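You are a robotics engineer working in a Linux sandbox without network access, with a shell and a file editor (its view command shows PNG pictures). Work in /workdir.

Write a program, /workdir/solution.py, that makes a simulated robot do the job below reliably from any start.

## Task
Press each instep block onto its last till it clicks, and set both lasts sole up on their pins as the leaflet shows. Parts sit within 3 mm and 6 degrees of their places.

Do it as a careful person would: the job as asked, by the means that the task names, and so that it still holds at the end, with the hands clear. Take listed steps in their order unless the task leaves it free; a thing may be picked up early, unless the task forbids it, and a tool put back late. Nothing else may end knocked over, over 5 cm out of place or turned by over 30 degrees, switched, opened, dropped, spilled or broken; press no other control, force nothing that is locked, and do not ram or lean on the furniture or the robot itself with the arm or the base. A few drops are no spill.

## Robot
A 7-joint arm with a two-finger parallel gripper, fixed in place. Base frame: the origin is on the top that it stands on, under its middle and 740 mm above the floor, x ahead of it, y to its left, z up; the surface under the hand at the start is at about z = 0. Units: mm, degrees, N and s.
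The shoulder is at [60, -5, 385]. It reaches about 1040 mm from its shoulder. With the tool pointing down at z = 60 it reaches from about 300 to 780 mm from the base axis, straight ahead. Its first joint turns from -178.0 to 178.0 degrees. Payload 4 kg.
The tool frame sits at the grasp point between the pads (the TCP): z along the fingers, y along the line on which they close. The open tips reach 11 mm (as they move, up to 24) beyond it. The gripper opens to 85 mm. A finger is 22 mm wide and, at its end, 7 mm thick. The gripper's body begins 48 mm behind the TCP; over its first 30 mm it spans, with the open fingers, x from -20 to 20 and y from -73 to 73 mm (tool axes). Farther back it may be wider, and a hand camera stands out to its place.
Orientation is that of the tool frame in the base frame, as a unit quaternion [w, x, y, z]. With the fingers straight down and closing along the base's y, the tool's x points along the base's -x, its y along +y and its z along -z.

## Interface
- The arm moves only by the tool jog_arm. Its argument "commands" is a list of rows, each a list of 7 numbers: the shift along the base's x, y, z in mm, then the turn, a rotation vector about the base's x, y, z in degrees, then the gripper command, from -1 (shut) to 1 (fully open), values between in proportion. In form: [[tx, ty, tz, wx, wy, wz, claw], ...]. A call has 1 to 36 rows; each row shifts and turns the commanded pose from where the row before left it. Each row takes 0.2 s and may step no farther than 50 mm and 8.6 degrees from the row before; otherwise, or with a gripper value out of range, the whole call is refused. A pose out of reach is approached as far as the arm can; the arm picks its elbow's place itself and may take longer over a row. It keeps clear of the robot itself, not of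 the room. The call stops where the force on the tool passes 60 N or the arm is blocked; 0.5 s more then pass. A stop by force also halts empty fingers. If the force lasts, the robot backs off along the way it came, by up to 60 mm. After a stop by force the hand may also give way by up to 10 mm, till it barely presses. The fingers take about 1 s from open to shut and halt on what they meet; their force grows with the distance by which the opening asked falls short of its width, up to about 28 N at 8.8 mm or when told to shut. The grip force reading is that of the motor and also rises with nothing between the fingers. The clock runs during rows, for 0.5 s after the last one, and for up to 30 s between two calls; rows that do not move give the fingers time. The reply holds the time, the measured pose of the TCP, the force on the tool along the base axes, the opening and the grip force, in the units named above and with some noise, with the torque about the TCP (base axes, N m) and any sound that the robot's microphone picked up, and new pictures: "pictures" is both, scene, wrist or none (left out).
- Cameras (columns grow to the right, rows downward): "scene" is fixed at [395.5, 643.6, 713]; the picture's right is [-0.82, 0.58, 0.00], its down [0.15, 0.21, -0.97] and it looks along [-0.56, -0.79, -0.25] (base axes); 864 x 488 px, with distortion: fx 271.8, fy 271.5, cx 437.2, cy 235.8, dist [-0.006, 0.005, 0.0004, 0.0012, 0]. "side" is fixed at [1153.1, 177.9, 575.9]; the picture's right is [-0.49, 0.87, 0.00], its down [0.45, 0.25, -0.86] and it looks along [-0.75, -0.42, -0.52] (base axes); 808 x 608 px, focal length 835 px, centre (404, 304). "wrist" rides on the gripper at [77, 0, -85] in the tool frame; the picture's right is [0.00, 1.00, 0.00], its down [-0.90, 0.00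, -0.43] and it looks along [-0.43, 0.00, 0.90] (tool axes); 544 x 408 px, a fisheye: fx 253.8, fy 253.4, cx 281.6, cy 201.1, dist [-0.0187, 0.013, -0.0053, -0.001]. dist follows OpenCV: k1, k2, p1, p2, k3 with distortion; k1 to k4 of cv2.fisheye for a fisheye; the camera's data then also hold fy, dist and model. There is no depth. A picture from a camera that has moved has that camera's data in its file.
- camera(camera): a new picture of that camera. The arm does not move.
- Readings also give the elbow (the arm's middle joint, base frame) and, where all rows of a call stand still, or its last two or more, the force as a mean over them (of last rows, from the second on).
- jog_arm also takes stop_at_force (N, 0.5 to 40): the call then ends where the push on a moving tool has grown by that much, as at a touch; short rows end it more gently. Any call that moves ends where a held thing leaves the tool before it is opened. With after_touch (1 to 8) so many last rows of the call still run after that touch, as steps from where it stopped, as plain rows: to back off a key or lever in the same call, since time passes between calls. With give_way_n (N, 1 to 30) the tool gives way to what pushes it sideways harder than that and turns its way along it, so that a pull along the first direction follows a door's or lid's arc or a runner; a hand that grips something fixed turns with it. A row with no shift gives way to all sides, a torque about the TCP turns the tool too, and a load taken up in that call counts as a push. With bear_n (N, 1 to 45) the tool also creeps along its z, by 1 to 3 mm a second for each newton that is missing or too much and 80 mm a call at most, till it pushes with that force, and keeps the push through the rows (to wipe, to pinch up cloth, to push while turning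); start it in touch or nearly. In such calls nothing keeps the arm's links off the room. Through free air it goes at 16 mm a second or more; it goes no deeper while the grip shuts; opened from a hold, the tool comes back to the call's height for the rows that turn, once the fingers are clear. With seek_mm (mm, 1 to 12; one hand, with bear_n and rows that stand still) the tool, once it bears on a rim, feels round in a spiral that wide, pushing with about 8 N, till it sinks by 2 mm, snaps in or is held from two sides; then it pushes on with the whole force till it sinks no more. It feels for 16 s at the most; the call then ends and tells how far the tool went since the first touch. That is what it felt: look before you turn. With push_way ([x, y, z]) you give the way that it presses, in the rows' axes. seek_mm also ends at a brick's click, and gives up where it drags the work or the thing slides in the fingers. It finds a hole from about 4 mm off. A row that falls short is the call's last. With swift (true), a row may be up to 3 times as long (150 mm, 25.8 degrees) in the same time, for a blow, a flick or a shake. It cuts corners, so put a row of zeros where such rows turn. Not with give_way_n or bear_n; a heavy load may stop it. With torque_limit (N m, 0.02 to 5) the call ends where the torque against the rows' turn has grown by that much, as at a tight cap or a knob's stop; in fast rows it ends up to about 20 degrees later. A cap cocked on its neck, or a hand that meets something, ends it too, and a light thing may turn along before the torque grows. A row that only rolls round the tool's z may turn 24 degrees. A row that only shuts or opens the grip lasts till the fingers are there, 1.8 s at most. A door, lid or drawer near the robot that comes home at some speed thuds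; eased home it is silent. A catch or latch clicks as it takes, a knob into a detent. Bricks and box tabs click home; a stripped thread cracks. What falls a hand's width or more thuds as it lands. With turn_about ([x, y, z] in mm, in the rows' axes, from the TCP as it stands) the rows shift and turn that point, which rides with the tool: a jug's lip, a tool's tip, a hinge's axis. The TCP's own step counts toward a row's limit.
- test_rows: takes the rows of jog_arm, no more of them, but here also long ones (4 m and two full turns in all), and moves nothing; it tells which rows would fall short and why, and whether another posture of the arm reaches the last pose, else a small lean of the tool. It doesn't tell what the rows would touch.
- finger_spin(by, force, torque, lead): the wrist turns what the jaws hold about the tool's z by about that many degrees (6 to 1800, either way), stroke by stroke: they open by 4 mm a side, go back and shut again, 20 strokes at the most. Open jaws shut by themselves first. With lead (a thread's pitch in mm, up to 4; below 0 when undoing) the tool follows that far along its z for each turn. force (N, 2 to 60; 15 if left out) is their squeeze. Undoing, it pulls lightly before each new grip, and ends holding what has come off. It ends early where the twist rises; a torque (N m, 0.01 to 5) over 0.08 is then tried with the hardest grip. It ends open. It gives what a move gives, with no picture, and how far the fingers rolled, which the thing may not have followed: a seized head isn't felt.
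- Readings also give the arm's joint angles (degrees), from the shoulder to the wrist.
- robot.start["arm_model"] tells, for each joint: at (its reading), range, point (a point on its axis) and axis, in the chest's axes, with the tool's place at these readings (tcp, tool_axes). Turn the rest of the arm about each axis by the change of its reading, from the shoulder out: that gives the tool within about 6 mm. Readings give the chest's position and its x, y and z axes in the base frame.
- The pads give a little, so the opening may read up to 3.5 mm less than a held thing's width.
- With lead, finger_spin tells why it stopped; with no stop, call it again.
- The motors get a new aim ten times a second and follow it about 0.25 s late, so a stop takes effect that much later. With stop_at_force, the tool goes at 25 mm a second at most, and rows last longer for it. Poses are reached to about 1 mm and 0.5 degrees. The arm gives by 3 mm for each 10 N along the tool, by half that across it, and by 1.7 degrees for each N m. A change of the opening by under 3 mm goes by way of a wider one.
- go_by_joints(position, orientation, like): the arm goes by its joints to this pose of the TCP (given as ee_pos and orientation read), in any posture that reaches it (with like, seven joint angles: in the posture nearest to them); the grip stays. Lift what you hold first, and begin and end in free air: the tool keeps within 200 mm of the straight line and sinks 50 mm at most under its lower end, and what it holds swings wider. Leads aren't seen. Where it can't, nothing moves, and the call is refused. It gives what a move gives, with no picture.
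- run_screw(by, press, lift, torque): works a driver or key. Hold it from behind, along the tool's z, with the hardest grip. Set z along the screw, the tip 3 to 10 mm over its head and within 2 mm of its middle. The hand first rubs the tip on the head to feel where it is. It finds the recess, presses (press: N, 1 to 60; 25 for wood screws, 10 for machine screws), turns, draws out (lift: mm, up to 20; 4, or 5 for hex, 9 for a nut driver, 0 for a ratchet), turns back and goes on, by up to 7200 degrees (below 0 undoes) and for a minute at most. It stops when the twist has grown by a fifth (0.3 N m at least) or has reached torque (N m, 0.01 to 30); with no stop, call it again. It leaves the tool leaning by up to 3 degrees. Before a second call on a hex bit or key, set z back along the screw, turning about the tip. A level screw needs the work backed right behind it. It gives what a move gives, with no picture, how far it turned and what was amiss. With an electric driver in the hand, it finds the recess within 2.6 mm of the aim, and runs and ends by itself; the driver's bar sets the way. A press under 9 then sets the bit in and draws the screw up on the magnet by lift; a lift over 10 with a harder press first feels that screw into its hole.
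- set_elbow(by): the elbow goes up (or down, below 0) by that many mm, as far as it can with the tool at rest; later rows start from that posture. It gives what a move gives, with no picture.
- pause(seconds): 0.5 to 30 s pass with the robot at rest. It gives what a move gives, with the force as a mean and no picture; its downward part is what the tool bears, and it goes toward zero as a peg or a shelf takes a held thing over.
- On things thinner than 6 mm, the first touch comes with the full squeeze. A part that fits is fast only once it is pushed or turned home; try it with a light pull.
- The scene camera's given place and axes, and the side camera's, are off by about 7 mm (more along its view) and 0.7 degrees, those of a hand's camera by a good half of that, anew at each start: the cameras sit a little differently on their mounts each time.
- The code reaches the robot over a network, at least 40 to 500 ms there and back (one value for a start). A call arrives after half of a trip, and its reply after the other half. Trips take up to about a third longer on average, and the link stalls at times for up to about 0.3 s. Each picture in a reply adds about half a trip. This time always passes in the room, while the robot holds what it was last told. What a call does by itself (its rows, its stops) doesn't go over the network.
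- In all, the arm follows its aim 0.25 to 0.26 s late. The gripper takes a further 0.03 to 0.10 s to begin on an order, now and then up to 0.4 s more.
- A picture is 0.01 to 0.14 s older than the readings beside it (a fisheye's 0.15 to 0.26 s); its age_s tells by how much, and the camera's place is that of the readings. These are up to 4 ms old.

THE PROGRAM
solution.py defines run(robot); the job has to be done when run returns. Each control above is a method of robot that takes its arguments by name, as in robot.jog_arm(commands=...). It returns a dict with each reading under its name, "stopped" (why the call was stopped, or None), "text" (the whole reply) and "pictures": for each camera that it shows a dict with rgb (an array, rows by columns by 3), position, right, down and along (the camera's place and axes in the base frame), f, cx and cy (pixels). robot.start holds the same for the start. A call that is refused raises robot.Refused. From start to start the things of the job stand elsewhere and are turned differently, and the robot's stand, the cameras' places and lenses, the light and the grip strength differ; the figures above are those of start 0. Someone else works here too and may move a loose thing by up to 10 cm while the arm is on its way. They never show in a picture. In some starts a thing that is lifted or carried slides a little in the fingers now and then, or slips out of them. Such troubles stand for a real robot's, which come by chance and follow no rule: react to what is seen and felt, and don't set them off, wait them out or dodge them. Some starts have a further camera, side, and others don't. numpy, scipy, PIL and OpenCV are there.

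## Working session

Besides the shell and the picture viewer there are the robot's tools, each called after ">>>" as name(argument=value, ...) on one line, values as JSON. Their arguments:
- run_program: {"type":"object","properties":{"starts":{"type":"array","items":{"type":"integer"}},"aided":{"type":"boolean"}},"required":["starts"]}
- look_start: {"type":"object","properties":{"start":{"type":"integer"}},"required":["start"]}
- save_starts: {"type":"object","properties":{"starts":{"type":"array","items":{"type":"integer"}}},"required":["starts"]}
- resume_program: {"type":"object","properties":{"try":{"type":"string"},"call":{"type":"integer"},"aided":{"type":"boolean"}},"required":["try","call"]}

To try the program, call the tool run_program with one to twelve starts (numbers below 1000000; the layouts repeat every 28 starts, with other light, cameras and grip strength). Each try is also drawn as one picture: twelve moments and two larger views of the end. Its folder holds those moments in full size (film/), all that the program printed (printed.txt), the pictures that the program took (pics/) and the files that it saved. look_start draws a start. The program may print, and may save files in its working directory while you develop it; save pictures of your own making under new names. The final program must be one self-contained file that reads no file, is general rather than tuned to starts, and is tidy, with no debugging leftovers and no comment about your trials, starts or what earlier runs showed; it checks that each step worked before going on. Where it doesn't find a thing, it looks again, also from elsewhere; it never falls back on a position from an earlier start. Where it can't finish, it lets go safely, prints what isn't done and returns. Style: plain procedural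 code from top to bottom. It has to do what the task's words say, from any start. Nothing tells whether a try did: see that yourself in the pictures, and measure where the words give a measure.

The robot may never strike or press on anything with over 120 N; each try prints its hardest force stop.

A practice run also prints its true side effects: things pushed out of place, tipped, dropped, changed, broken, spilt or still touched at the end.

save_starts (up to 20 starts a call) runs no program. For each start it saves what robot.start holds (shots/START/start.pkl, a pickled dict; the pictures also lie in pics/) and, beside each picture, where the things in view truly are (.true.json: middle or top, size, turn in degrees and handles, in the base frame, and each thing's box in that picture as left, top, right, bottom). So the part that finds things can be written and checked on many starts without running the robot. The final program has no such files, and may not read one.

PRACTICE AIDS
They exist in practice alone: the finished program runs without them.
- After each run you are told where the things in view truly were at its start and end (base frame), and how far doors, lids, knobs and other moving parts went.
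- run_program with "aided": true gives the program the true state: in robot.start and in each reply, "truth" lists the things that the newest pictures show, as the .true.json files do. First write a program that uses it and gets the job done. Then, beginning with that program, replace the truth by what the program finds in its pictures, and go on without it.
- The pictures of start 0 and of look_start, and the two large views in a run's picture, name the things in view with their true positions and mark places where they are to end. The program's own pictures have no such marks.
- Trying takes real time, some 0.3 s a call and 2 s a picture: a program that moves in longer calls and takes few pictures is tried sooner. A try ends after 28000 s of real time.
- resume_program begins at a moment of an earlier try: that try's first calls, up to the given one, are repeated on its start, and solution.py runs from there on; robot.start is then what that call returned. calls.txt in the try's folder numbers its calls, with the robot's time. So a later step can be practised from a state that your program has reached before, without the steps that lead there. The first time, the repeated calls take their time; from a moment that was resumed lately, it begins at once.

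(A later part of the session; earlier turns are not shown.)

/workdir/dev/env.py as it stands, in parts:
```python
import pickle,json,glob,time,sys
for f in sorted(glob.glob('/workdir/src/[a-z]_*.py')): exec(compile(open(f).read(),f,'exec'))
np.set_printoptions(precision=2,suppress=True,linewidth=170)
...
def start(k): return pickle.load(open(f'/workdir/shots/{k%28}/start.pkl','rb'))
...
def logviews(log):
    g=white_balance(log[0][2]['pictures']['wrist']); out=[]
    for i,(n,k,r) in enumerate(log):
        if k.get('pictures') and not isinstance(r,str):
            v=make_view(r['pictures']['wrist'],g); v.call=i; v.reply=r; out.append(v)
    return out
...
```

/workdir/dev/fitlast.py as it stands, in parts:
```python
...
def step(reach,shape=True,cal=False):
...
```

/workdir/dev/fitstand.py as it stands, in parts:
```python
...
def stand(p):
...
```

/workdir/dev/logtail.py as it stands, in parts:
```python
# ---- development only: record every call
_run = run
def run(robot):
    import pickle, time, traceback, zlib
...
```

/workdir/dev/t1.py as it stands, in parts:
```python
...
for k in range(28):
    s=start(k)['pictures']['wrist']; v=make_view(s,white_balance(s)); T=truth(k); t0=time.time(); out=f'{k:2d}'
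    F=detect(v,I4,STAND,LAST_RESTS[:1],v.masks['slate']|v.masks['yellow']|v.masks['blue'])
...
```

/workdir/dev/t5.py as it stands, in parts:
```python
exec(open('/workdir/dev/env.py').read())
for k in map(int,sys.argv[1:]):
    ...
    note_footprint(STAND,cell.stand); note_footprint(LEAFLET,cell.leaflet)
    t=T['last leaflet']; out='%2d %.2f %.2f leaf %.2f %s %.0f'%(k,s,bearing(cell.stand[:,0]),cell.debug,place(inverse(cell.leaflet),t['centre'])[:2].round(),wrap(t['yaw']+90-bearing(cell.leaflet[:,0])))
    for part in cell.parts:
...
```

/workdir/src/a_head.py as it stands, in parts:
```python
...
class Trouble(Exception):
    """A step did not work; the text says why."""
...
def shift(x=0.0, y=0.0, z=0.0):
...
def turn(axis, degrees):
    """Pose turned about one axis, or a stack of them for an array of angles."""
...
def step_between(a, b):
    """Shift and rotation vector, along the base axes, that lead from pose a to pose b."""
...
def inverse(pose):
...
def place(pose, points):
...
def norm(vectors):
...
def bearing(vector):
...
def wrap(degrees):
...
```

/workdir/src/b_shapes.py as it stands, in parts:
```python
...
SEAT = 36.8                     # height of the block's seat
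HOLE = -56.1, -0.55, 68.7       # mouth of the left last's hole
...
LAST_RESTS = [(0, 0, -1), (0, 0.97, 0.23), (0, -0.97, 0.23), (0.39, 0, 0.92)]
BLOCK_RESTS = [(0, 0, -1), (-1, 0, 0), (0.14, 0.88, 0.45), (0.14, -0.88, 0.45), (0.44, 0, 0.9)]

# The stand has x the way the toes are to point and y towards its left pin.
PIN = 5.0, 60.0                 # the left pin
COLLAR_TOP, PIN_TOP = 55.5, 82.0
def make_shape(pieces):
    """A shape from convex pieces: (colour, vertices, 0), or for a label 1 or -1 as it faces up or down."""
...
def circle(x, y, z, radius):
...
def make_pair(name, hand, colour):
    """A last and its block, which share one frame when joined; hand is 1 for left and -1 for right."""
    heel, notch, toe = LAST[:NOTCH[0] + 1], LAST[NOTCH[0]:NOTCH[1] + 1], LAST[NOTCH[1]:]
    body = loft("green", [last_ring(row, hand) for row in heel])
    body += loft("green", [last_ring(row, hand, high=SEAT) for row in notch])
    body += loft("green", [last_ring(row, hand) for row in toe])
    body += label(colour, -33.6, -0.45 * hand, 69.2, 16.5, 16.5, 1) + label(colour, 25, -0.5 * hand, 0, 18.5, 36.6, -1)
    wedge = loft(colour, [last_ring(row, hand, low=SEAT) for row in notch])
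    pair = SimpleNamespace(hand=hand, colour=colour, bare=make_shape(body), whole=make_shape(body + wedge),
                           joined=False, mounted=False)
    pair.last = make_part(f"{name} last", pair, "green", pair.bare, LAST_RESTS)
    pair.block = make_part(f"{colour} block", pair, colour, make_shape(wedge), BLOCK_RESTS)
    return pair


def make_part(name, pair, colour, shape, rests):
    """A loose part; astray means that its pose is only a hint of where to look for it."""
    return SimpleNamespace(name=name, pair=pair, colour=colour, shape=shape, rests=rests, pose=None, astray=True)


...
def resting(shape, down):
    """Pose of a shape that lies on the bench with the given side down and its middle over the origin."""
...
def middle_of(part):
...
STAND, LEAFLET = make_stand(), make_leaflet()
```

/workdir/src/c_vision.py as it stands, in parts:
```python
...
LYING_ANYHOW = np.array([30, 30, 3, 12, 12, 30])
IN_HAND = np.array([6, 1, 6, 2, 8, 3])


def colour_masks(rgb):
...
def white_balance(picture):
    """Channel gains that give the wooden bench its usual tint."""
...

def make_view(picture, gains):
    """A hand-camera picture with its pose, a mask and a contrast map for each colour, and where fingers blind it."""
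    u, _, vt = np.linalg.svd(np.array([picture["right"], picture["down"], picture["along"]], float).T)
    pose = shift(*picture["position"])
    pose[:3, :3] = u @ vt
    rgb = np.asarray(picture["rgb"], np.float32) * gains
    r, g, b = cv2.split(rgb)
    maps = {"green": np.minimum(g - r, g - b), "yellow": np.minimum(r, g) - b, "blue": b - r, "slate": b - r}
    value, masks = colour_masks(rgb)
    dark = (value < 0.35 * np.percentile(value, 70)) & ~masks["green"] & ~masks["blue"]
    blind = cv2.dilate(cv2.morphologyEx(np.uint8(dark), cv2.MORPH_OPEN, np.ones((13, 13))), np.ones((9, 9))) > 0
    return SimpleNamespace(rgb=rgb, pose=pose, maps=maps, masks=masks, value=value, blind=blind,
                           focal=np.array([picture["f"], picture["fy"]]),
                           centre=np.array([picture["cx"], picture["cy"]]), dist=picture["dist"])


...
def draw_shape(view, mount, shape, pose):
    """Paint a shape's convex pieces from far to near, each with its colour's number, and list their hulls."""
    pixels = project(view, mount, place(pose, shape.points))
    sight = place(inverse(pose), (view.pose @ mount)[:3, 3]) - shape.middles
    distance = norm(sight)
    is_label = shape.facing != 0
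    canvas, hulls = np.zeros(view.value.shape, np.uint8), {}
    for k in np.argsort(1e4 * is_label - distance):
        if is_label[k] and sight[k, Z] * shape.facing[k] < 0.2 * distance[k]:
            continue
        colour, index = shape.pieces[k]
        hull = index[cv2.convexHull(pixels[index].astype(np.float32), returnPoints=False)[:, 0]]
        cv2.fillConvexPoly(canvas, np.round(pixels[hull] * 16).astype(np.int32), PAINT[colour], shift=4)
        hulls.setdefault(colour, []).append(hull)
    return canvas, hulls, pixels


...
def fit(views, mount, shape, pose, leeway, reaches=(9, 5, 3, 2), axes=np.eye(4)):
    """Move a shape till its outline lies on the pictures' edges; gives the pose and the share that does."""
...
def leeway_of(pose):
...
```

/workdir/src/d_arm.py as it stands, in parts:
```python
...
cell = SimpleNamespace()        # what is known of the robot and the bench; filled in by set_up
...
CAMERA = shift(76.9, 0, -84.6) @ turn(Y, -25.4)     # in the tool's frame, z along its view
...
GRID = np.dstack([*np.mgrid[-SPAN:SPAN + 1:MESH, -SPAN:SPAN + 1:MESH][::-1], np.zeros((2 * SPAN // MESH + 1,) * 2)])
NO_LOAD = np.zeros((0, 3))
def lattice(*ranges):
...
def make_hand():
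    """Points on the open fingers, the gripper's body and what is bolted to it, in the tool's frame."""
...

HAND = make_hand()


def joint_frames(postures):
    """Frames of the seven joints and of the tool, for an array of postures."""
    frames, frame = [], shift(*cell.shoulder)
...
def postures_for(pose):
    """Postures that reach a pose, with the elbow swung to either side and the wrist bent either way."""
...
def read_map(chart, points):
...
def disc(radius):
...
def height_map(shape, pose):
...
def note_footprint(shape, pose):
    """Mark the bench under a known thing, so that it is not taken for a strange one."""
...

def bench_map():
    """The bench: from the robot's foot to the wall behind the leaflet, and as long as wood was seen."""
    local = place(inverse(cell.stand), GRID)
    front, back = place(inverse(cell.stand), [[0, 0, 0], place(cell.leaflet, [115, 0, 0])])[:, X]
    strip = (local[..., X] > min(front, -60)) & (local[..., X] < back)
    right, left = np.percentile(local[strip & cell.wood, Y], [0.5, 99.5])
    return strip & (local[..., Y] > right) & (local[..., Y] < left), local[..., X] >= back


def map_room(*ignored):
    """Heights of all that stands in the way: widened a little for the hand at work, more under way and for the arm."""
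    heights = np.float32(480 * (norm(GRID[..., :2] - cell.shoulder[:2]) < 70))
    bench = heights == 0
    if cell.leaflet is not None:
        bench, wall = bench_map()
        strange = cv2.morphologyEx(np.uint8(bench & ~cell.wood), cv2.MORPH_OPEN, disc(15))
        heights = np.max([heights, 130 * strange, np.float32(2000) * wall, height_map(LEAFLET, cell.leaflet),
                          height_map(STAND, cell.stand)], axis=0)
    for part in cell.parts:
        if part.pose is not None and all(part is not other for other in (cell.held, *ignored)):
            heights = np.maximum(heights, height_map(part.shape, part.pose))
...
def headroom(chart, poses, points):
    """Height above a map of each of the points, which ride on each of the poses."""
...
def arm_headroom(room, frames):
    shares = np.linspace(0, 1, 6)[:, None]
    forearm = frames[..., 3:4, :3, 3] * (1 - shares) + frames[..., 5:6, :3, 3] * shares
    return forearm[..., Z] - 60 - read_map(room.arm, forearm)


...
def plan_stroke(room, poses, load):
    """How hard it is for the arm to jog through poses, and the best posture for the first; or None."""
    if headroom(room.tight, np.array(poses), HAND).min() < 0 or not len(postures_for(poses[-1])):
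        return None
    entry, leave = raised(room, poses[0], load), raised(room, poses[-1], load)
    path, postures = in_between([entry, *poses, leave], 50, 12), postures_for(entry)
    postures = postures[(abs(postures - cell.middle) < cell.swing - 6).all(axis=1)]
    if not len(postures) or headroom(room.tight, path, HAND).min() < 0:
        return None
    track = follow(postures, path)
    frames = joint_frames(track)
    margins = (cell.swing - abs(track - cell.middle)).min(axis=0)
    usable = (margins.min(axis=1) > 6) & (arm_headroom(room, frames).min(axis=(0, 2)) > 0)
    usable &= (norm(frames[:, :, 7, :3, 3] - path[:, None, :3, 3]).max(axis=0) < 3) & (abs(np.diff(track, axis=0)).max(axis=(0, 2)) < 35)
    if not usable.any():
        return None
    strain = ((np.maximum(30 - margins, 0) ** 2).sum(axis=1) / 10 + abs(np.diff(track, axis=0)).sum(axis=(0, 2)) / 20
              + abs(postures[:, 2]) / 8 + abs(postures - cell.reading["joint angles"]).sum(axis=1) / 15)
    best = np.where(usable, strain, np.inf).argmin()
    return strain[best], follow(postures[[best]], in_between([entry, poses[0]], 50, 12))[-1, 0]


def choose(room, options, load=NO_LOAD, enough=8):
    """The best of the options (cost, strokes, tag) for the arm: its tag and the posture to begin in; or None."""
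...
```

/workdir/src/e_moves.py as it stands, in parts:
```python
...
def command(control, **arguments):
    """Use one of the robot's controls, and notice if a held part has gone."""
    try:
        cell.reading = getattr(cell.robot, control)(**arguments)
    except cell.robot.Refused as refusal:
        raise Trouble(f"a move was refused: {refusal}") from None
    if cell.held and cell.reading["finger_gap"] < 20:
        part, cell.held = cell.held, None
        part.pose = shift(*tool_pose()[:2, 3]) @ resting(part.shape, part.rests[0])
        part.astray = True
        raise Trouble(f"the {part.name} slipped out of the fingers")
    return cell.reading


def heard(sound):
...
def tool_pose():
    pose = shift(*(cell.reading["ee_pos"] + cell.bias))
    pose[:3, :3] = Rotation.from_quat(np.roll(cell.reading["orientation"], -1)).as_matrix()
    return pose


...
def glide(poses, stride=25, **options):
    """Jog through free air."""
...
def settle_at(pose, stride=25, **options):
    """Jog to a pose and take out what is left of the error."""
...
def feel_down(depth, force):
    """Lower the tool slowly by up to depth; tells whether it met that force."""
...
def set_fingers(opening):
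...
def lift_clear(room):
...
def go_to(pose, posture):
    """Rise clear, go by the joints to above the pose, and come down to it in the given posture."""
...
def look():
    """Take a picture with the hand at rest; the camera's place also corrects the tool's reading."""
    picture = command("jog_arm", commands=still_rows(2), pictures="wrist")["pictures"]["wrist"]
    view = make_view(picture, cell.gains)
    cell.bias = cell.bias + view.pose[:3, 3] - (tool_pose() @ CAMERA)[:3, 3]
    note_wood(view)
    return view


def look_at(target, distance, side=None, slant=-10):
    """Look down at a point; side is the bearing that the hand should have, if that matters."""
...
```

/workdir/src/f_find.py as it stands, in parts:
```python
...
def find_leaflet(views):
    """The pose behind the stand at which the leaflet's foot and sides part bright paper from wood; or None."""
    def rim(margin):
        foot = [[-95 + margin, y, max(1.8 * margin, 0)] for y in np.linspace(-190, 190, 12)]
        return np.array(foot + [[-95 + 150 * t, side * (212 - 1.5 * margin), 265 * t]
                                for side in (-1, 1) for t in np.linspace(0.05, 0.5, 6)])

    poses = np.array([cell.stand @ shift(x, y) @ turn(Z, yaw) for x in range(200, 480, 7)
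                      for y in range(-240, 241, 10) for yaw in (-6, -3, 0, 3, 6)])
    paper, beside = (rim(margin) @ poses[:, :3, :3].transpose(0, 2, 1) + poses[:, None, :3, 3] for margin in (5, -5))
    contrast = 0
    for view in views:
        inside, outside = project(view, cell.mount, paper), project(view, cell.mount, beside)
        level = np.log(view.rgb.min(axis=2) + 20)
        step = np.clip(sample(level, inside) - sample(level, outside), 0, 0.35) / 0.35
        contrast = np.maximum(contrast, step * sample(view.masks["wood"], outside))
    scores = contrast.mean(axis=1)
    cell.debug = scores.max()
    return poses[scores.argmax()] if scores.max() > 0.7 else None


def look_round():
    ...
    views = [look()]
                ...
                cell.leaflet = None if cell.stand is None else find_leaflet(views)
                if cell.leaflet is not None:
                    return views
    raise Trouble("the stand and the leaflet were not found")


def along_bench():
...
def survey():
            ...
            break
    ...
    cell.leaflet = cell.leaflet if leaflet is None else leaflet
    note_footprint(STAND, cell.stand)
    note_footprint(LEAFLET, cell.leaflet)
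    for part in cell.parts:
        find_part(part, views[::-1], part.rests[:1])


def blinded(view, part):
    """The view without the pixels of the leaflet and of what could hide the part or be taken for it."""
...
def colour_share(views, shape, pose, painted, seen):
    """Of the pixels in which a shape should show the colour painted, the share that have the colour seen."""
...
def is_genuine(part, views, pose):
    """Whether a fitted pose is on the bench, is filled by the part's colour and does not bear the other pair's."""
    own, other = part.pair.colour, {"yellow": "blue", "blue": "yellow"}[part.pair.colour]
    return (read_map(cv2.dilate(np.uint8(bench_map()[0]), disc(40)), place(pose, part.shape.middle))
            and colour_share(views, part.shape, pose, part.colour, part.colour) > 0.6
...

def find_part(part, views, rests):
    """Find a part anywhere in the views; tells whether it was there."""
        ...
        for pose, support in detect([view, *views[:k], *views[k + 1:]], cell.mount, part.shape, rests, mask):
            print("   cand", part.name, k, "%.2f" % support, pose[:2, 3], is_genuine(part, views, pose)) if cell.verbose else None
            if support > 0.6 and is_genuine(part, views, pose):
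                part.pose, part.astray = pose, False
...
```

View /workdir/v/a.png

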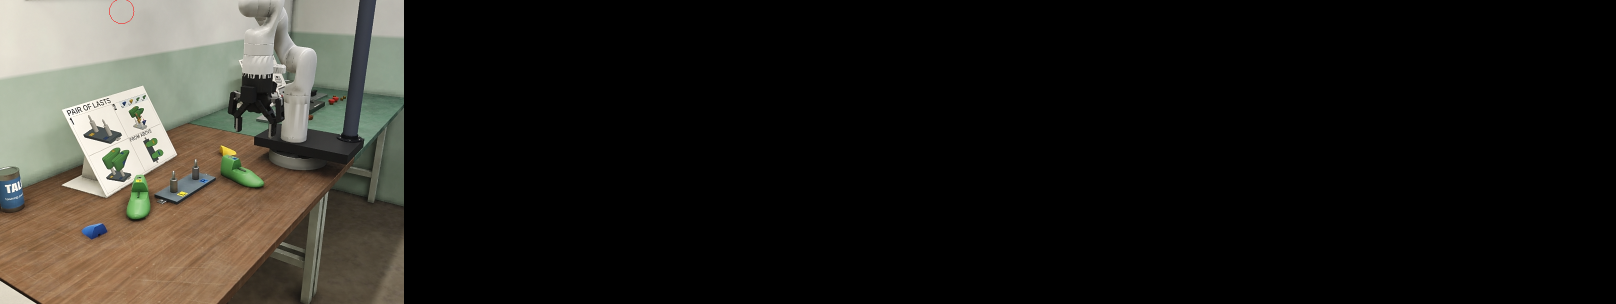

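```bash
cd /workdir; python - <<'E'
def sub(f,a,b):
    p='/workdir/src/'+f; s=open(p).read(); assert s.count(a)==1,(f,a,s.count(a)); open(p,'w').write(s.replace(a,b))
# robot's foot, bench
sub('d_arm.py','''HAND = make_hand()
''','''HAND = make_hand()
# The robot's own plate, column and camera mast.
FOOT = make_shape([("metal", lattice((-95, 125), (-125, 210), (100, 100)), 0), ("metal", circle(60, 0, 450, 65), 0),
                   ("metal", circle(-55, 165, 1100, 35), 0)])
''')
p='/workdir/src/d_arm.py'; s=open(p).read()
a=s.index('def bench_map'); b=s.index('    for part in cell.parts:\n        if part.pose')
s=s[:a]+'''def bench_map():
    """The bench, 700 deep from the wall and as long as the wood round the stand; and the wall behind the leaflet."""
    local = place(inverse(cell.stand), GRID)
    depth = place(inverse(cell.stand) @ cell.leaflet, [115, 0, 0])[X] - local[..., X]
    strip = (depth > 0) & (depth < 700)
    patches = cv2.connectedComponents(np.uint8(strip & cell.wood & (depth < 500)))[1]
    right, left = np.percentile(local[patches == read_map(patches, cell.stand[:3, 3]), Y], [0.3, 99.7])
    return strip & (local[..., Y] > right) & (local[..., Y] < left), depth <= 0


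def map_room(*ignored):
    """Heights of all that stands in the way: widened a little for the hand at work, more under way and for the arm."""
    heights = height_map(FOOT, np.eye(4))
    bench = heights == 0
    if cell.leaflet is not None:
        bench, wall = bench_map()
        strange = cv2.morphologyEx(np.uint8(bench & ~cell.wood), cv2.MORPH_OPEN, disc(15))
        heights = np.max([heights, 130 * strange, np.float32(2000) * wall, height_map(LEAFLET, cell.leaflet),
                          height_map(STAND, cell.stand)], axis=0)
'''+s[b:]
open(p,'w').write(s)
sub('d_arm.py','''    shares = np.linspace(0, 1, 6)[:, None]
    forearm = frames[..., 3:4, :3, 3] * (1 - shares) + frames[..., 5:6, :3, 3] * shares
    return forearm[..., Z] - 60 - read_map(room.arm, forearm)''','''    shoulder, elbow, wrist = (frames[..., k:k + 1, :3, 3] for k in (1, 3, 5))
    shares = np.linspace(0, 1, 6)[:, None]
    points = np.concatenate([elbow + (shoulder - elbow) * shares / 2, elbow + (wrist - elbow) * shares], axis=-2)
    return points[..., Z] - 60 - read_map(room.arm, points)''')
sub('d_arm.py','''    if headroom(room.tight, np.array(poses), HAND).min() < 0 or not len(postures_for(poses[-1])):''','''    points = np.r_[HAND, load]
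    if headroom(room.tight, np.array(poses), points).min() < -1 or not len(postures_for(poses[-1])):''')
sub('d_arm.py','headroom(room.tight, path, HAND).min() < 0','headroom(room.tight, path, points).min() < -1')
sub('f_find.py','''                if cell.leaflet is not None:
                    return views''','''                if cell.leaflet is not None:
                    note_footprint(STAND, cell.stand)
                    note_footprint(LEAFLET, cell.leaflet)
                    return views''')
sub('f_find.py','''    note_footprint(STAND, cell.stand)
    note_footprint(LEAFLET, cell.leaflet)
    for part''','''    for part''')
sub('f_find.py','''    cell.debug = scores.max()
''','')
sub('f_find.py','''            print("   cand", part.name, k, "%.2f" % support, pose[:2, 3], is_genuine(part, views, pose)) if cell.verbose else None
''','''            trace("cand", part, pose, support)
''')
sub('f_find.py','disc(40)), place','disc(100)), place')
# camera place from the tool's reading
sub('c_vision.py','def make_view(picture, gains):','def make_view(picture, position, gains):')
sub('c_vision.py','pose = shift(*picture["position"])','pose = shift(*position)')
sub('e_moves.py','''    """Take a picture with the hand at rest; the camera's place also corrects the tool's reading."""''','''    """Take a picture with the hand at rest."""''')
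sub('e_moves.py','''    view = make_view(picture, cell.gains)
    cell.bias = cell.bias + view.pose[:3, 3] - (tool_pose() @ CAMERA)[:3, 3]
''','''    view = make_view(picture, (tool_pose() @ CAMERA)[:3, 3], cell.gains)
''')
sub('e_moves.py','shift(*(cell.reading["ee_pos"] + cell.bias))','shift(*cell.reading["ee_pos"])')
sub('b_shapes.py','joined=False, mounted=False)','joined=False, mounted=False, checked=False, failures=0)')
sub('b_shapes.py','pair.bare, LAST_RESTS)','pair.bare, LAST_RESTS, LAST_HOLDS)')
sub('b_shapes.py','make_shape(wedge), BLOCK_RESTS)','make_shape(wedge), BLOCK_RESTS, BLOCK_HOLDS)')
sub('b_shapes.py','def make_part(name, pair, colour, shape, rests):','def make_part(name, pair, colour, shape, rests, holds):')
sub('b_shapes.py','rests=rests, pose=None, astray=True)','rests=rests, holds=holds,\n                           pose=None, astray=True)')
sub('b_shapes.py','''
# The stand has x''','''# Where a part can be held, the better place first; the fingers close along y.
LAST_HOLDS = [shift(-20, 0, 25), shift(-35, 0, 34.5) @ turn(X, 90)]
BLOCK_HOLDS = [shift(-3, 0, SEAT + 14), shift(5.7, 0, SEAT + 9) @ turn(Z, 90)]

# The stand has x''')
p='/workdir/dev/env.py'; s=open(p).read()
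s=s.replace("v=make_view(r['pictures']['wrist'],g);","v=make_view(r['pictures']['wrist'],(toolof(r)@CAMERA)[:3,3],g);")
s+='''def toolof(r):
    T=shift(*r['ee_pos']); T[:3,:3]=Rotation.from_quat(np.roll(r['orientation'],-1)).as_matrix(); return T
'''
open(p,'w').write(s)
E
cat >> src/f_find.py <<'E'
def set_joined(pair, joined):
    """Note whether a block is on its last; a block that has come off lies somewhere near."""
    if pair.joined and not joined:
        pair.block.pose, pair.block.astray = shift(*middle_of(pair.last)[:2], -SEAT), True
    if joined:
        pair.block.pose, pair.block.astray = None, True
    pair.joined, pair.last.shape = joined, pair.whole if joined else pair.bare


def check_block(pair, views):
    if pair.joined and colour_share(views, pair.whole, pair.last.pose, pair.colour, pair.colour) < 0.35:
        set_joined(pair, False)
        raise Trouble(f"the {pair.block.name} has come off its last")


def search(part):
    """Look for a part from two sides at a time: where it was last seen, then all along the bench."""
    places = [] if part.pose is None else [(middle_of(part), 300), (middle_of(part), 420)]
    places += [(target, 480) for target in (cell.stand[:3, 3], *along_bench())] * 2
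    for k, (target, distance) in enumerate(places):
        side = bearing(tool_pose()[:, X]) + 180 + 60 * (k > 0)
        views = [look_at(target, distance, side + 90 * n, slant) for n, slant in enumerate((-30, 15))]
        if find_part(part, views, part.rests):
            if part is part.pair.last:
                check_block(part.pair, views)
            return
    raise Trouble(f"the {part.name} was not found")


def track(part, view):
    """Measure a part again in a close view; it must still be about where it was."""
    views = [blinded(view, part)]
    pose, support = fit(views, cell.mount, part.shape, part.pose, leeway_of(part.pose), (16, 8, 4, 2, 2))
    trace("track", part, pose, support)
    moved = step_between(part.pose, pose)
    if support < 0.65 or norm(moved[:3]) > 15 or norm(moved[3:]) > 12 or not is_genuine(part, views, pose):
        part.astray = True
        raise Trouble(f"the {part.name} is no longer where it was")
    part.pose = pose


def measure_grip(view):
    """Measure how the held part really sits in the fingers."""
    part, tool = cell.held, tool_pose()
    slides = [np.eye(4)] + [shift(x, 0, z) @ turn(Y, tilt) for x, z, tilt in product((-6, 6), (-6, 6), (-12, 12))]
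    fits = []
    for slide in slides:
        fits.append(fit([view], cell.mount, part.shape, tool @ slide @ inverse(cell.grip), IN_HAND, (16, 8, 4, 3, 2), tool))
        if fits[0][1] > 0.75:
            break
    pose, support = max(fits, key=lambda item: item[1])
    trace("grip", part, pose, support, step_between(cell.grip, inverse(pose) @ tool), len(fits))
    if support < 0.4:
        raise Trouble(f"the {part.name} does not sit in the fingers as it should")
    cell.grip = inverse(pose) @ tool


E
cat > src/g_handle.py <<'E'
# ---------------------------------------------------------------- picking up and putting down

def grip_at(x, z, lean, roll=0):
    """A grip across a part: the tool's pose in the part's frame, pointing down and by lean towards the toe."""
    return shift(x, 0, z) @ turn(Y, 180 - lean) @ turn(Z, roll)


def load_of(part, grip):
    return place(inverse(grip), part.shape.points[::5])


def pick_stroke(tool):
    return [tool @ shift(z=-95), tool, shift(z=80) @ tool]


def put_stroke(tool):
    return [shift(z=40) @ tool, tool, tool @ shift(z=-80)]


def aim_at(part, grip, slew):
    """The tool's pose for a grip; with slew it comes askew by that angle and the closing fingers turn the part."""
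    tool = part.pose @ grip
    return shift(*tool[:3, 3]) @ turn(Z, slew) @ shift(*-tool[:3, 3]) @ tool


def plan_pick(part, grips, room=None):
    """The best of the grips, each (cost, grip, slew), and the posture to begin it in; or None."""
    return choose(room or map_room(part), [(cost, [pick_stroke(aim_at(part, grip, slew))], (grip, slew))
                                           for cost, grip, slew in grips], enough=4)


def close_on(part, grip):
    set_fingers(0)
    trace("gap", cell.reading["finger_gap"])
    if not 35 < cell.reading["finger_gap"] < 73:
        part.astray = True
        raise Trouble(f"the fingers missed the {part.name}")
    cell.held, cell.grip = part, grip


def pick_up(part, grips):
    """Go above a part, measure it afresh, take it and lift it."""
    plan = plan_pick(part, grips)
    if not plan:
        raise Trouble(f"the {part.name} cannot be reached")
    (grip, slew), posture = plan
    set_fingers(85)
    go_to(pick_stroke(aim_at(part, grip, slew))[0], posture)
    track(part, look())
    hover, tool, lifted = pick_stroke(aim_at(part, grip, slew))
    glide([tool @ shift(z=-70)])
    part.astray = True
    settle_at(tool, 10, stop_at_force=10)
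    close_on(part, grip)
    part.astray = False
    glide([lifted], 10)


def lower_onto_bench(pose, posture):
    """Carry the held part to a pose on the bench and lower it till it touches."""
    part = cell.held
    go_to(shift(z=40) @ pose @ cell.grip, posture)
    measure_grip(look())
    tool = pose @ cell.grip
    settle_at(shift(z=max(6, 6 - place(tool, HAND)[:, Z].min())) @ tool, 10, stop_at_force=10)
    if not feel_down(16, 4):
        raise Trouble(f"the {part.name} did not touch the bench")
    trace("touch", tool_pose()[Z, 3] - tool[Z, 3])
    part.pose = pose


def put_down(pose, posture):
    part = cell.held
    lower_onto_bench(pose, posture)
    cell.held = None
    set_fingers(85)
    part.astray = pose[Z, Z] < 0.99
    glide([tool_pose() @ shift(z=-80)], 8)


def placements(room, attitude, near, space, yaws=range(0, 360, 30)):
    """(cost, pose) for a part in that attitude at each free and handy spot of the bench, turned every way."""
    spots = GRID[::9, ::9].reshape(-1, 3)
    free, reach = read_map(room.space, spots), norm(spots[:, :2] - cell.shoulder[:2])
    costs = abs(reach - 480) / 12 + np.maximum(180 - free, 0) / 3 + norm(spots - near) / 25
    keep = (free >= space) & (reach > 280) & (reach < 700)
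    return [(cost, shift(*spot) @ turn(Z, yaw) @ attitude) for cost, spot in zip(costs[keep], spots[keep]) for yaw in yaws]


def plan_put(part, grip, attitude, next_strokes=lambda pose: []):
    """A place for a part held in that grip, from which the next strokes can be made, and the posture; or None."""
    room = map_room(part)
    space = norm(part.shape.points - part.shape.middle).max() + 10
    return choose(room, [(cost, [put_stroke(pose @ grip), *next_strokes(pose)], pose)
                         for cost, pose in placements(room, attitude, middle_of(part), space)])


def carrying_grips(part, attitude):
    """(cost, grip, slew) for the grips that clear the part and the bench both as it lies and in that attitude."""
    grips = []
    for (k, hold), lean, roll in product(enumerate(part.holds), range(0, 360, 9), (0, 180)):
        grip = hold @ grip_at(0, 0, lean, roll)
        tools = [part.pose @ grip, attitude @ grip]
        upright = min(-tool[Z, Z] for tool in tools)
        if upright < 0.62 or abs(tools[0][Z, Y]) > 0.3:
            continue
        local = place(inverse(grip), part.shape.points)
        back = max(0, (np.where(abs(local[:, X]) < 30, -43, -68) - local[:, Z]).max(),
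                   *((place(tool, HAND)[:, Z].min() - 3.5) / tool[Z, Z] for tool in tools))
        if back < 20:
            grips += [(100 * (1 - upright) + 60 * k + 2 * abs(slew), grip @ shift(z=-back), slew) for slew in (0, -22, 22)]
    return grips


def rearrange(part, next_strokes):
    """Move a part to a handier place; one that lies on its side or back is turned till it drops upright."""
    down = -part.pose[Z, :3]
    for tilt in (0, 25, 45, 62):
        attitude = resting(part.shape, turn(Z, bearing(down))[:3, :3] @ turn(Y, -tilt)[:3, :3] @ [0, 0, -1])
        plan = plan_pick(part, carrying_grips(part, attitude))
        if plan and plan_put(part, plan[0][0], attitude, next_strokes if tilt == 0 else lambda pose: []):
            pick_up(part, [(0, *plan[0])])
            put_down(*plan_put(part, cell.grip, attitude, next_strokes if tilt == 0 else lambda pose: []))
            return
    raise Trouble(f"the {part.name} cannot be moved to a better place")


def make_ready(part, strokes_for):
    """See that a part is found and stands upright where the arm can make the given strokes."""
    for _ in range(4):
        if part.astray:
            search(part)
        if part.pose[Z, Z] > 0.99 and choose(map_room(part), [(0, strokes_for(part.pose), None)]):
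            return
        rearrange(part, strokes_for)
    raise Trouble(f"the {part.name} could not be stood upright within reach")


def let_go():
    """Put a held part down on the bench, and leave the hand open and clear."""
    if cell.held:
        part = cell.held
        attitudes = [resting(part.shape, down) for down in part.rests]
        attitude = min(attitudes, key=lambda attitude: (attitude @ cell.grip)[Z, Z])
        plan = plan_put(part, cell.grip, attitude)
        if not plan:
            raise Trouble(f"no place to put down the {part.name}")
        put_down(*plan)
        part.astray = True
    set_fingers(85)
    lift_clear(map_room())


E
cat > src/h_task.py <<'E'
# ---------------------------------------------------------------- the job

BLOCK_GRIPS = [grip_at(-1, SEAT + 22.5, 0, roll) for roll in (0, 180)]
LIFT_GRIP = grip_at(-20, 27, -27)
PIN_GRIPS = [grip_at(-18, 13, lean) for lean in (-153, -162, -171)]
# While a last stands on its heel, the loosened fingers go this way over its toe and keep it from falling.
OVER_THE_TOE = [grip_at(25, 22, -27), grip_at(45, 18, -50), grip_at(52, 15, -90), grip_at(45, 13, -130)]


def seat_stroke(tool):
    """It begins a little back, from where the camera sees the last past the block."""
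    return [shift(z=80) @ tool @ shift(x=-40), shift(z=40) @ tool, tool]


def last_strokes(pose):
    return [pick_stroke(pose @ LIFT_GRIP)]


def join(pair):
    """Press a block onto its last till it clicks."""
    last, block = pair.last, pair.block
    make_ready(last, lambda pose: [seat_stroke(pose @ BLOCK_GRIPS[0]), *last_strokes(pose)])
    make_ready(block, lambda pose: [pick_stroke(pose @ BLOCK_GRIPS[0])])
    pick_up(block, [(0, grip, 0) for grip in BLOCK_GRIPS
                    if plan_stroke(map_room(last, block), seat_stroke(last.pose @ grip), NO_LOAD)])
    for sideways in (0, 0, 1.2, -1.2):
        stroke = seat_stroke(last.pose @ cell.grip)
        plan = choose(map_room(last), [(0, [stroke], stroke[0])])
        if not plan:
            raise Trouble(f"the {last.name} cannot be reached")
        go_to(*plan)
        view = look()
        measure_grip(view)
        track(last, view)
        home = last.pose @ shift(0.3, sideways) @ cell.grip
        settle_at(last.pose @ shift(2.5, 0, 40) @ cell.grip)
        settle_at(shift(z=12) @ home, 5, stop_at_force=8)
        feel_down(16, 12)
        trace("seat", heard("snap"), tool_pose()[Z, 3] - home[Z, 3], cell.reading["ft_force"])
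        if heard("snap") and tool_pose()[Z, 3] < home[Z, 3] + 2.5:
            break
        glide([shift(z=45) @ tool_pose()], 8)
    else:
        raise Trouble(f"the {block.name} did not click")
    cell.held = None
    set_joined(pair, True)
    set_fingers(70)
    glide([shift(z=80) @ tool_pose()], 10)
    view = look()
    track(last, view)
    check_block(pair, [view])


def on_pin(pair):
    """The pose of a last that sits sole up on its pin."""
    hole = np.multiply(HOLE, [1, pair.hand, 1])
    return cell.stand @ shift(PIN[0], pair.hand * PIN[1], COLLAR_TOP) @ turn(X, 180) @ shift(*-hole)


def plan_pin(pair, grip, room):
    tool = on_pin(pair) @ grip
    toe = place(inverse(grip), pair.whole.points[pair.whole.points[:, X] > -25][::3])
    return choose(room, [(0, [[shift(z=50) @ tool, tool]], shift(z=50) @ tool)], toe)


def flip_stroke(standing, grip):
    return [standing @ pose for pose in (shift(x=40) @ LIFT_GRIP, LIFT_GRIP, *OVER_THE_TOE, shift(x=38) @ grip, grip,
                                         shift(x=80) @ grip)]


def turn_over(last, grips):
    """Stand the held last on its heel, swing the hand over its toe and take it again from the sole."""
    room = map_room()
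    near = (middle_of(last) + cell.stand[:3, 3]) / 2
    places = placements(room, resting(last.shape, (-1, 0, 0)), near, 70, range(0, 360, 20))
    plan = choose(room, [(cost + 15 * k, [flip_stroke(pose, grip)], (pose, grip))
                         for cost, pose in places for k, grip in enumerate(grips)], enough=20)
    if not plan:
        raise Trouble(f"no room to turn the {last.name} over")
    (standing, grip), posture = plan
    lower_onto_bench(standing, posture)
    cell.held, last.astray = None, True
    set_fingers(74.5)
    *swing, home, lifted = flip_stroke(standing, grip)[2:]
    glide(swing, 12)
    settle_at(home, 10)
    close_on(last, grip)
    last.astray = False
    glide([lifted], 10)


def mount(pair):
    """Set a last sole up on its pin."""
    last = pair.last
    if last.astray:
        search(last)
    room = map_room(last)
    grips = [grip for grip in PIN_GRIPS if plan_pin(pair, grip, room)]
    if not grips:
        raise Trouble(f"the pin of the {last.name} cannot be reached")
    if last.pose[Z, Z] < -0.8 and plan_pick(last, [(0, grip, 0) for grip in grips]):
        pick_up(last, [(0, grip, 0) for grip in grips])
    else:
        make_ready(last, last_strokes)
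        pick_up(last, [(0, LIFT_GRIP, 0)])
        turn_over(last, grips)
    for _ in range(3):
        plan = plan_pin(pair, cell.grip, map_room())
        if not plan:
            raise Trouble(f"the {last.name} cannot be brought to its pin")
        go_to(*plan)
        measure_grip(look())
        home = on_pin(pair) @ cell.grip
        settle_at(shift(z=33) @ home, 10)
        feel_down(36, 7)
        trace("pin", tool_pose()[Z, 3] - home[Z, 3], cell.reading["ft_force"], cell.reading["wrist_torque"])
        if tool_pose()[Z, 3] < home[Z, 3] + 7:
            break
        glide([shift(z=50) @ home], 8)
    else:
        raise Trouble(f"the {last.name} did not go onto its pin")
    cell.held, last.pose, pair.mounted = None, on_pin(pair), True
    set_fingers(75)
    glide([tool_pose() @ shift(z=-90)], 10)
    press_home(pair)


def press_home(pair):
    """Press the heel down with shut fingers; the height at which it stops shows that it is on the pin."""
    tools = [on_pin(pair) @ grip_at(HOLE[X], -24, 180, roll) for roll in range(0, 360, 45)]
    plan = choose(map_room(pair.last), [(0, [[shift(z=45) @ tool, shift(z=-4) @ tool]], tool) for tool in tools])
    if not plan:
        raise Trouble(f"the heel of the {pair.last.name} cannot be reached")
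    tool, posture = plan
    go_to(shift(z=45) @ tool, posture)
    set_fingers(0)
    settle_at(shift(z=14) @ tool, 10, stop_at_force=8)
    feel_down(20, 8)
    height = tool_pose()[Z, 3] - tool[Z, 3]
    trace("press", height, cell.reading["ft_force"])
    glide([shift(z=45) @ tool], 10)
    set_fingers(85)
    if height < -4:
        pair.mounted, pair.last.astray = False, True
    if abs(height) > 2.5:
        raise Trouble(f"the {pair.last.name} is not down on its pin")


def check(pair):
    """Measure a mounted last, and turn it on its pin till its toe points the right way."""
    last, home = pair.last, on_pin(pair)
    for attempt in range(3):
        view = look_at(place(home, [0, 0, 0]), 230, None if attempt == 0 else bearing(tool_pose()[:, X]) + 270)
        pin = shift(*place(home, HOLE))
        guesses = [pin @ turn(Z, yaw) @ inverse(pin) @ home for yaw in (0, -10, 10, -25, 25)]
        pose, support = max((fit([blinded(view, last)], cell.mount, last.shape, guess, ON_PIN, (12, 6, 3, 2, 2), home)
                             for guess in guesses), key=lambda item: item[1])
        skew = wrap(bearing(pose[:, X]) - bearing(home[:, X]))
        trace("check", last, pose, support, skew, step_between(home, pose))
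        if support > 0.6 and abs(skew) < 2:
            last.pose, pair.checked = pose, True
            return
        if support > 0.6:
            last.pose = pin @ turn(Z, skew) @ inverse(pin) @ home
            twist(pair)
    press_home(pair)
    raise Trouble(f"the {last.name} does not sit true on its pin")


def twist(pair):
    """Take a mounted last by its heel and turn it about its pin to its place."""
    strokes = [pick_stroke(pair.last.pose @ grip)[:2] + pick_stroke(on_pin(pair) @ grip)[1:]
               for grip in (grip_at(-40, 20, 180, roll) for roll in (0, 180))]
    plan = choose(map_room(pair.last), [(0, [stroke], stroke) for stroke in strokes])
    if not plan:
        raise Trouble(f"the {pair.last.name} cannot be turned on its pin")
    (hover, before, after, lifted), posture = plan
    set_fingers(78)
    go_to(hover, posture)
    settle_at(before, 10, stop_at_force=10)
    set_fingers(0)
    settle_at(after, 3, stop_at_force=15)
    set_fingers(78)
    glide([lifted], 10)
    pair.last.pose = on_pin(pair)
    press_home(pair)


def set_up(robot):
    model, chest = robot.start["arm_model"], np.array(robot.start["chest position"])
    low, high = np.array(model["range"]).T
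    cell.robot, cell.reading, cell.claw = robot, robot.start, 1.0
    cell.shoulder = chest + [*model["point"][0][:2], 0]
    cell.links = norm(np.diff([*model["point"][1::2], model["tcp"]], axis=0))
    cell.middle, cell.swing = (low + high) / 2, (high - low) / 2
    cell.gains, cell.mount = white_balance(robot.start["pictures"]["wrist"]), np.eye(4)
    cell.wood = np.zeros(GRID.shape[:2], bool)
    cell.stand = cell.leaflet = cell.held = cell.grip = None
    cell.pairs = [make_pair("left", 1, "yellow"), make_pair("right", -1, "blue")]
    cell.parts = [part for pair in cell.pairs for part in (pair.last, pair.block)]


def attempt(step, *arguments):
    """Try a step; tells whether it worked, and says why if not."""
    trace("STEP", step.__name__, *(pair.colour for pair in arguments))
    try:
        step(*arguments)
    except Trouble as trouble:
        print(f"{step.__name__}: {trouble}")
        return False
    return True


def run(robot):
    set_up(robot)
    surveyed = any(attempt(survey) for _ in range(2))
    while surveyed:
        waiting = [pair for pair in cell.pairs if not pair.checked and pair.failures < 8]
        if not waiting:
            break
        pair = min(waiting, key=lambda pair: (pair.joined, pair.mounted, pair.failures))
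        if not attempt(check if pair.mounted else mount if pair.joined else join, pair):
            pair.failures += 1
            if not any(attempt(let_go) for _ in range(3)):
                break
    for pair in cell.pairs:
        if not pair.joined:
            print(f"Not done: the {pair.block.name} is not on the {pair.last.name}.")
        if not pair.checked:
            print(f"Not done: the {pair.last.name} does not sit true on its pin.")
E
python - <<'E'
p='/workdir/src/c_vision.py'; s=open(p).read()
s=s.replace("IN_HAND = np.array([6, 1, 6, 2, 8, 3])\n","IN_HAND = np.array([6, 1, 6, 2, 8, 3])\nON_PIN = np.array([3, 3, 0.3, 0.5, 2, 20])\n")
open(p,'w').write(s)
p='/workdir/dev/logtail.py'; s=open(p).read()
s=s.replace('''_run = run
''','''def trace(tag, *a):
    if a and hasattr(a[0], "holds"):
        part, pose, support, *rest = a; err = ""
        for t in cell.reading.get("truth") or []:
            if t["name"] == part.name.replace("block", "instep block"):
                mid = [5.7, 1.1 * part.pair.hand, 52.6] if "block" in part.name else [0, 0, 34.3]
                err = "err %s yaw %.1f tilt %.1f/%s" % ((place(pose, mid) - t["centre"]).round(1), wrap(bearing(pose[:, X]) - t["yaw"] - 90), np.degrees(np.arccos(min(pose[Z, Z], 1))), t["tilt"])
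        a = (part.name, "%.2f" % support, middle_of(SimpleNamespace(pose=pose, shape=part.shape)).round(), err, *rest)
    print("  %3d" % getattr(cell, "calls", 0), tag, *(round(float(x), 2) if isinstance(x, (float, np.floating)) else x for x in a))
_run = run
''')
open(p,'w').write(s)
p='/workdir/dev/env.py'; s=open(p).read()
s+='''_t=open('/workdir/dev/logtail.py').read(); exec(_t[:_t.index('_run = run')])
'''
open(p,'w').write(s)
E
sed -i 's/make_view(s,white_balance(s))/make_view(s,s["position"],white_balance(s))/' dev/t1.py; sed -i "s/leaf %.2f %s %.0f'%(k,s,bearing(cell.stand\[:,0\]),cell.debug,/leaf %s %.0f'%(k,s,bearing(cell.stand[:,0]),/; s/^for k in/trace=lambda *a:0\nfor k in/" dev/t5.py
OMP_NUM_THREADS=1 python dev/t5.py $(seq 0 13) > /tmp/a & OMP_NUM_THREADS=1 python dev/t5.py $(seq 14 27) > /tmp/b; wait; cat /tmp/a /tmp/b
```

```text
 0 0.85 -89.94 leaf [1. 6.] -1 | [-0.6 -1. ] -0.6 | [6.2 1. ] 0.6 | [-0.5 -1.4] -0.5 | [5.6 0.4] 0.3 2.0s
 1 0.79 -44.97 leaf [9. 1.] 1 | [0.4 0.1] 0.0 | [5.3 0.5] 0.3 | [-0.9  1. ] 0.2 | [ 6.2 -1.7] 0.0 3.0s
 2 0.77 -44.99 leaf [7. 5.] -2 | [ 0.3 -0.2] 0.2 | [ 5.5 -0.2] 2.1 | [0.3 0.7] -0.6 | [ 6.8 -1.2] 0.1 2.1s
 3 0.84 -89.94 leaf [ 8. -0.] -0 | [0.3 0.3] 0.7 | [5.9 0.8] -0.1 | [-0.3  0.2] -0.6 | [ 5.  -1.4] -0.4 3.6s
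 4 0.79 45.07 leaf [ 8. -0.] -0 | [0.3 1. ] 0.4 | [4.6 2. ] 0.5 | [-0.5 -0.1] -0.1 | [ 5.7 -0.5] 0.1 3.1s
 5 0.73 -44.92 leaf [ 8. -0.] -0 | [-0.2 -0.7] -0.4 | [5.9 0.8] 0.3 | [ 0.1 -0.5] -0.4 | [ 6.4 -1.1] -0.9 2.9s
 6 0.80 -89.97 leaf [ 7. -1.] 1 | [-0.7 -0.7] -0.0 | [6.1 0.6] 0.1 | [-0.6  0.3] 0.2 | [ 5.4 -1.1] 0.3 2.8s
 7 0.80 -89.96 leaf [5. 5.] -0 | [0.4 0.5] -0.1 | [5.9 2. ] 0.5 | [ 0.4 -0.3] -0.0 | [ 4.1 -1.6] 0.2 2.8s
 8 0.85 -89.95 leaf [4. 2.] -0 | [-0.   0.2] -0.0 | [5.5 1.3] 0.0 | [-0.6  0. ] 0.1 | [ 4.8 -0.8] -1.4 2.4s
 9 0.84 -89.91 leaf [2. 0.] 1 | [-0.4 -0.2] 0.5 | [5.6 0.9] 0.1 | [-0.1 -0. ] -0.5 | [ 5.1 -1. ] -0.6 2.8s
10 0.77 -44.91 leaf [1. 3.] 1 | [-0.3 -0.4] 0.3 | [5.9 1.3] 0.1 | [-0.3 -0.2] -0.4 | [ 5.3 -1.2] -0.6 3.4s
11 0.84 0.09 leaf [3. 1.] 1 | [-0.6 -0.3] 0.2 | [5.3 1. ] -0.1 | [0.1 0.5] -0.2 | [ 5.5 -1.2] -0.3 2.7s
12 0.69 -44.93 leaf [5. 6.] 1 | [0.  0.3] 0.5 | [6.1 0.3] 1.1 | [-0.5  0.6] -0.2 | [ 5.7 -1.5] -1.9 2.6s
13 0.85 -44.88 leaf [ 9. -1.] -0 | [ 0.5 -0.5] 0.1 | [6.2 0. ] 0.5 | [-0.1  0.3] -0.2 | [ 6.8 -0.7] -0.0 2.5s
14 0.80 -44.88 leaf [ 6. -2.] 2 | [-0.3 -0.8] -0.4 | [5.9 0.7] 0.6 | [-0.9  0.5] -0.1 | [ 4.9 -0.9] -0.0 2.7s
15 0.82 0.02 leaf [ 5. -4.] 1 | [-0.4  0.4] 0.6 | [6.7 0.3] -0.1 | [-0.8  0.5] 0.3 | [ 6.6 -0.4] -0.3 2.3s
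16 0.81 -44.99 leaf [ 8. -2.] 1 | [-0.4  0.5] 0.4 | [5.8 1.3] -0.3 | [ 0.2 -0.6] -0.1 | [ 5.1 -1.1] 0.6 3.1s
17 0.84 0.07 leaf [9. 2.] -0 | [0.1 0.7] -0.1 | [6.3 1.3] 0.7 | [-0.3 -0.3] 0.2 | [ 4.5 -1.7] -0.5 3.2s
18 0.83 -44.96 leaf [5. 3.] -1 | [-0.1 -0.2] -0.5 | [ 5.8 -0.1] 0.1 | [ 0.1 -0.1] -0.3 | [ 5.1 -0.8] -0.2 4.1s
19 0.89 -89.95 leaf [8. 0.] -0 | [-0.4 -0.7] 0.3 | [4.8 1.7] 0.4 | [0.7 0.3] -0.6 | [5.3 0.3] -0.6 2.6s
20 0.81 90.11 leaf [ 8. -0.] -0 | [ 0.3 -0.6] 0.0 | [5.8 1.1] -0.2 | [-0.4 -0.3] -0.3 | [ 5.3 -1.6] -0.6 3.2s
21 0.86 -44.92 leaf [2. 3.] 1 | [-0.4  1.2] 0.1 | [5.7 0.7] -0.1 | [-0.1 -0.5] -0.2 | [ 5.1 -2. ] 0.6 3.1s
22 0.75 -44.91 leaf [ 6. -2.] -0 | [-0.7  0.2] -0.1 | [5.4 1.2] 0.0 | [-0.2  0.7] 0.2 | [ 5.  -1.2] 0.1 2.5s
23 0.78 0.06 leaf [ 2. -4.] -0 | [ 0.  -0.1] -0.3 | [5.2 1.9] 0.7 | [-0.5  0.6] -0.0 | [ 5.5 -0.8] 0.0 2.8s
24 0.81 -44.95 leaf [ 7. -1.] -0 | [-0.2 -0. ] 0.1 | [5.7 0.1] 0.6 | [0.4 0.3] -0.2 | [ 5.1 -1.3] -1.1 2.2s
25 0.64 -89.92 leaf [ 9. -1.] -1 | [-0.6 -0.3] 0.1 | [4.1 1. ] 0.1 | [-0.1  0.5] -0.6 | [ 4.3 -0.9] -0.8 2.9s
26 0.85 -89.96 leaf [ 2. -0.] -0 | [-0.3  0.2] 0.4 | [5.8 1.1] 0.9 | [-0.2  0.5] 0.2 | [ 5.3 -2.2] -0.3 1.9s
27 0.83 0.09 leaf [4. 6.] -1 | [ 0.2 -0.3] 0.2 | [5.1 0.9] -0.4 | [0.  1.2] -0.3 | [ 5.6 -0.8] -0.8 2.7s
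```

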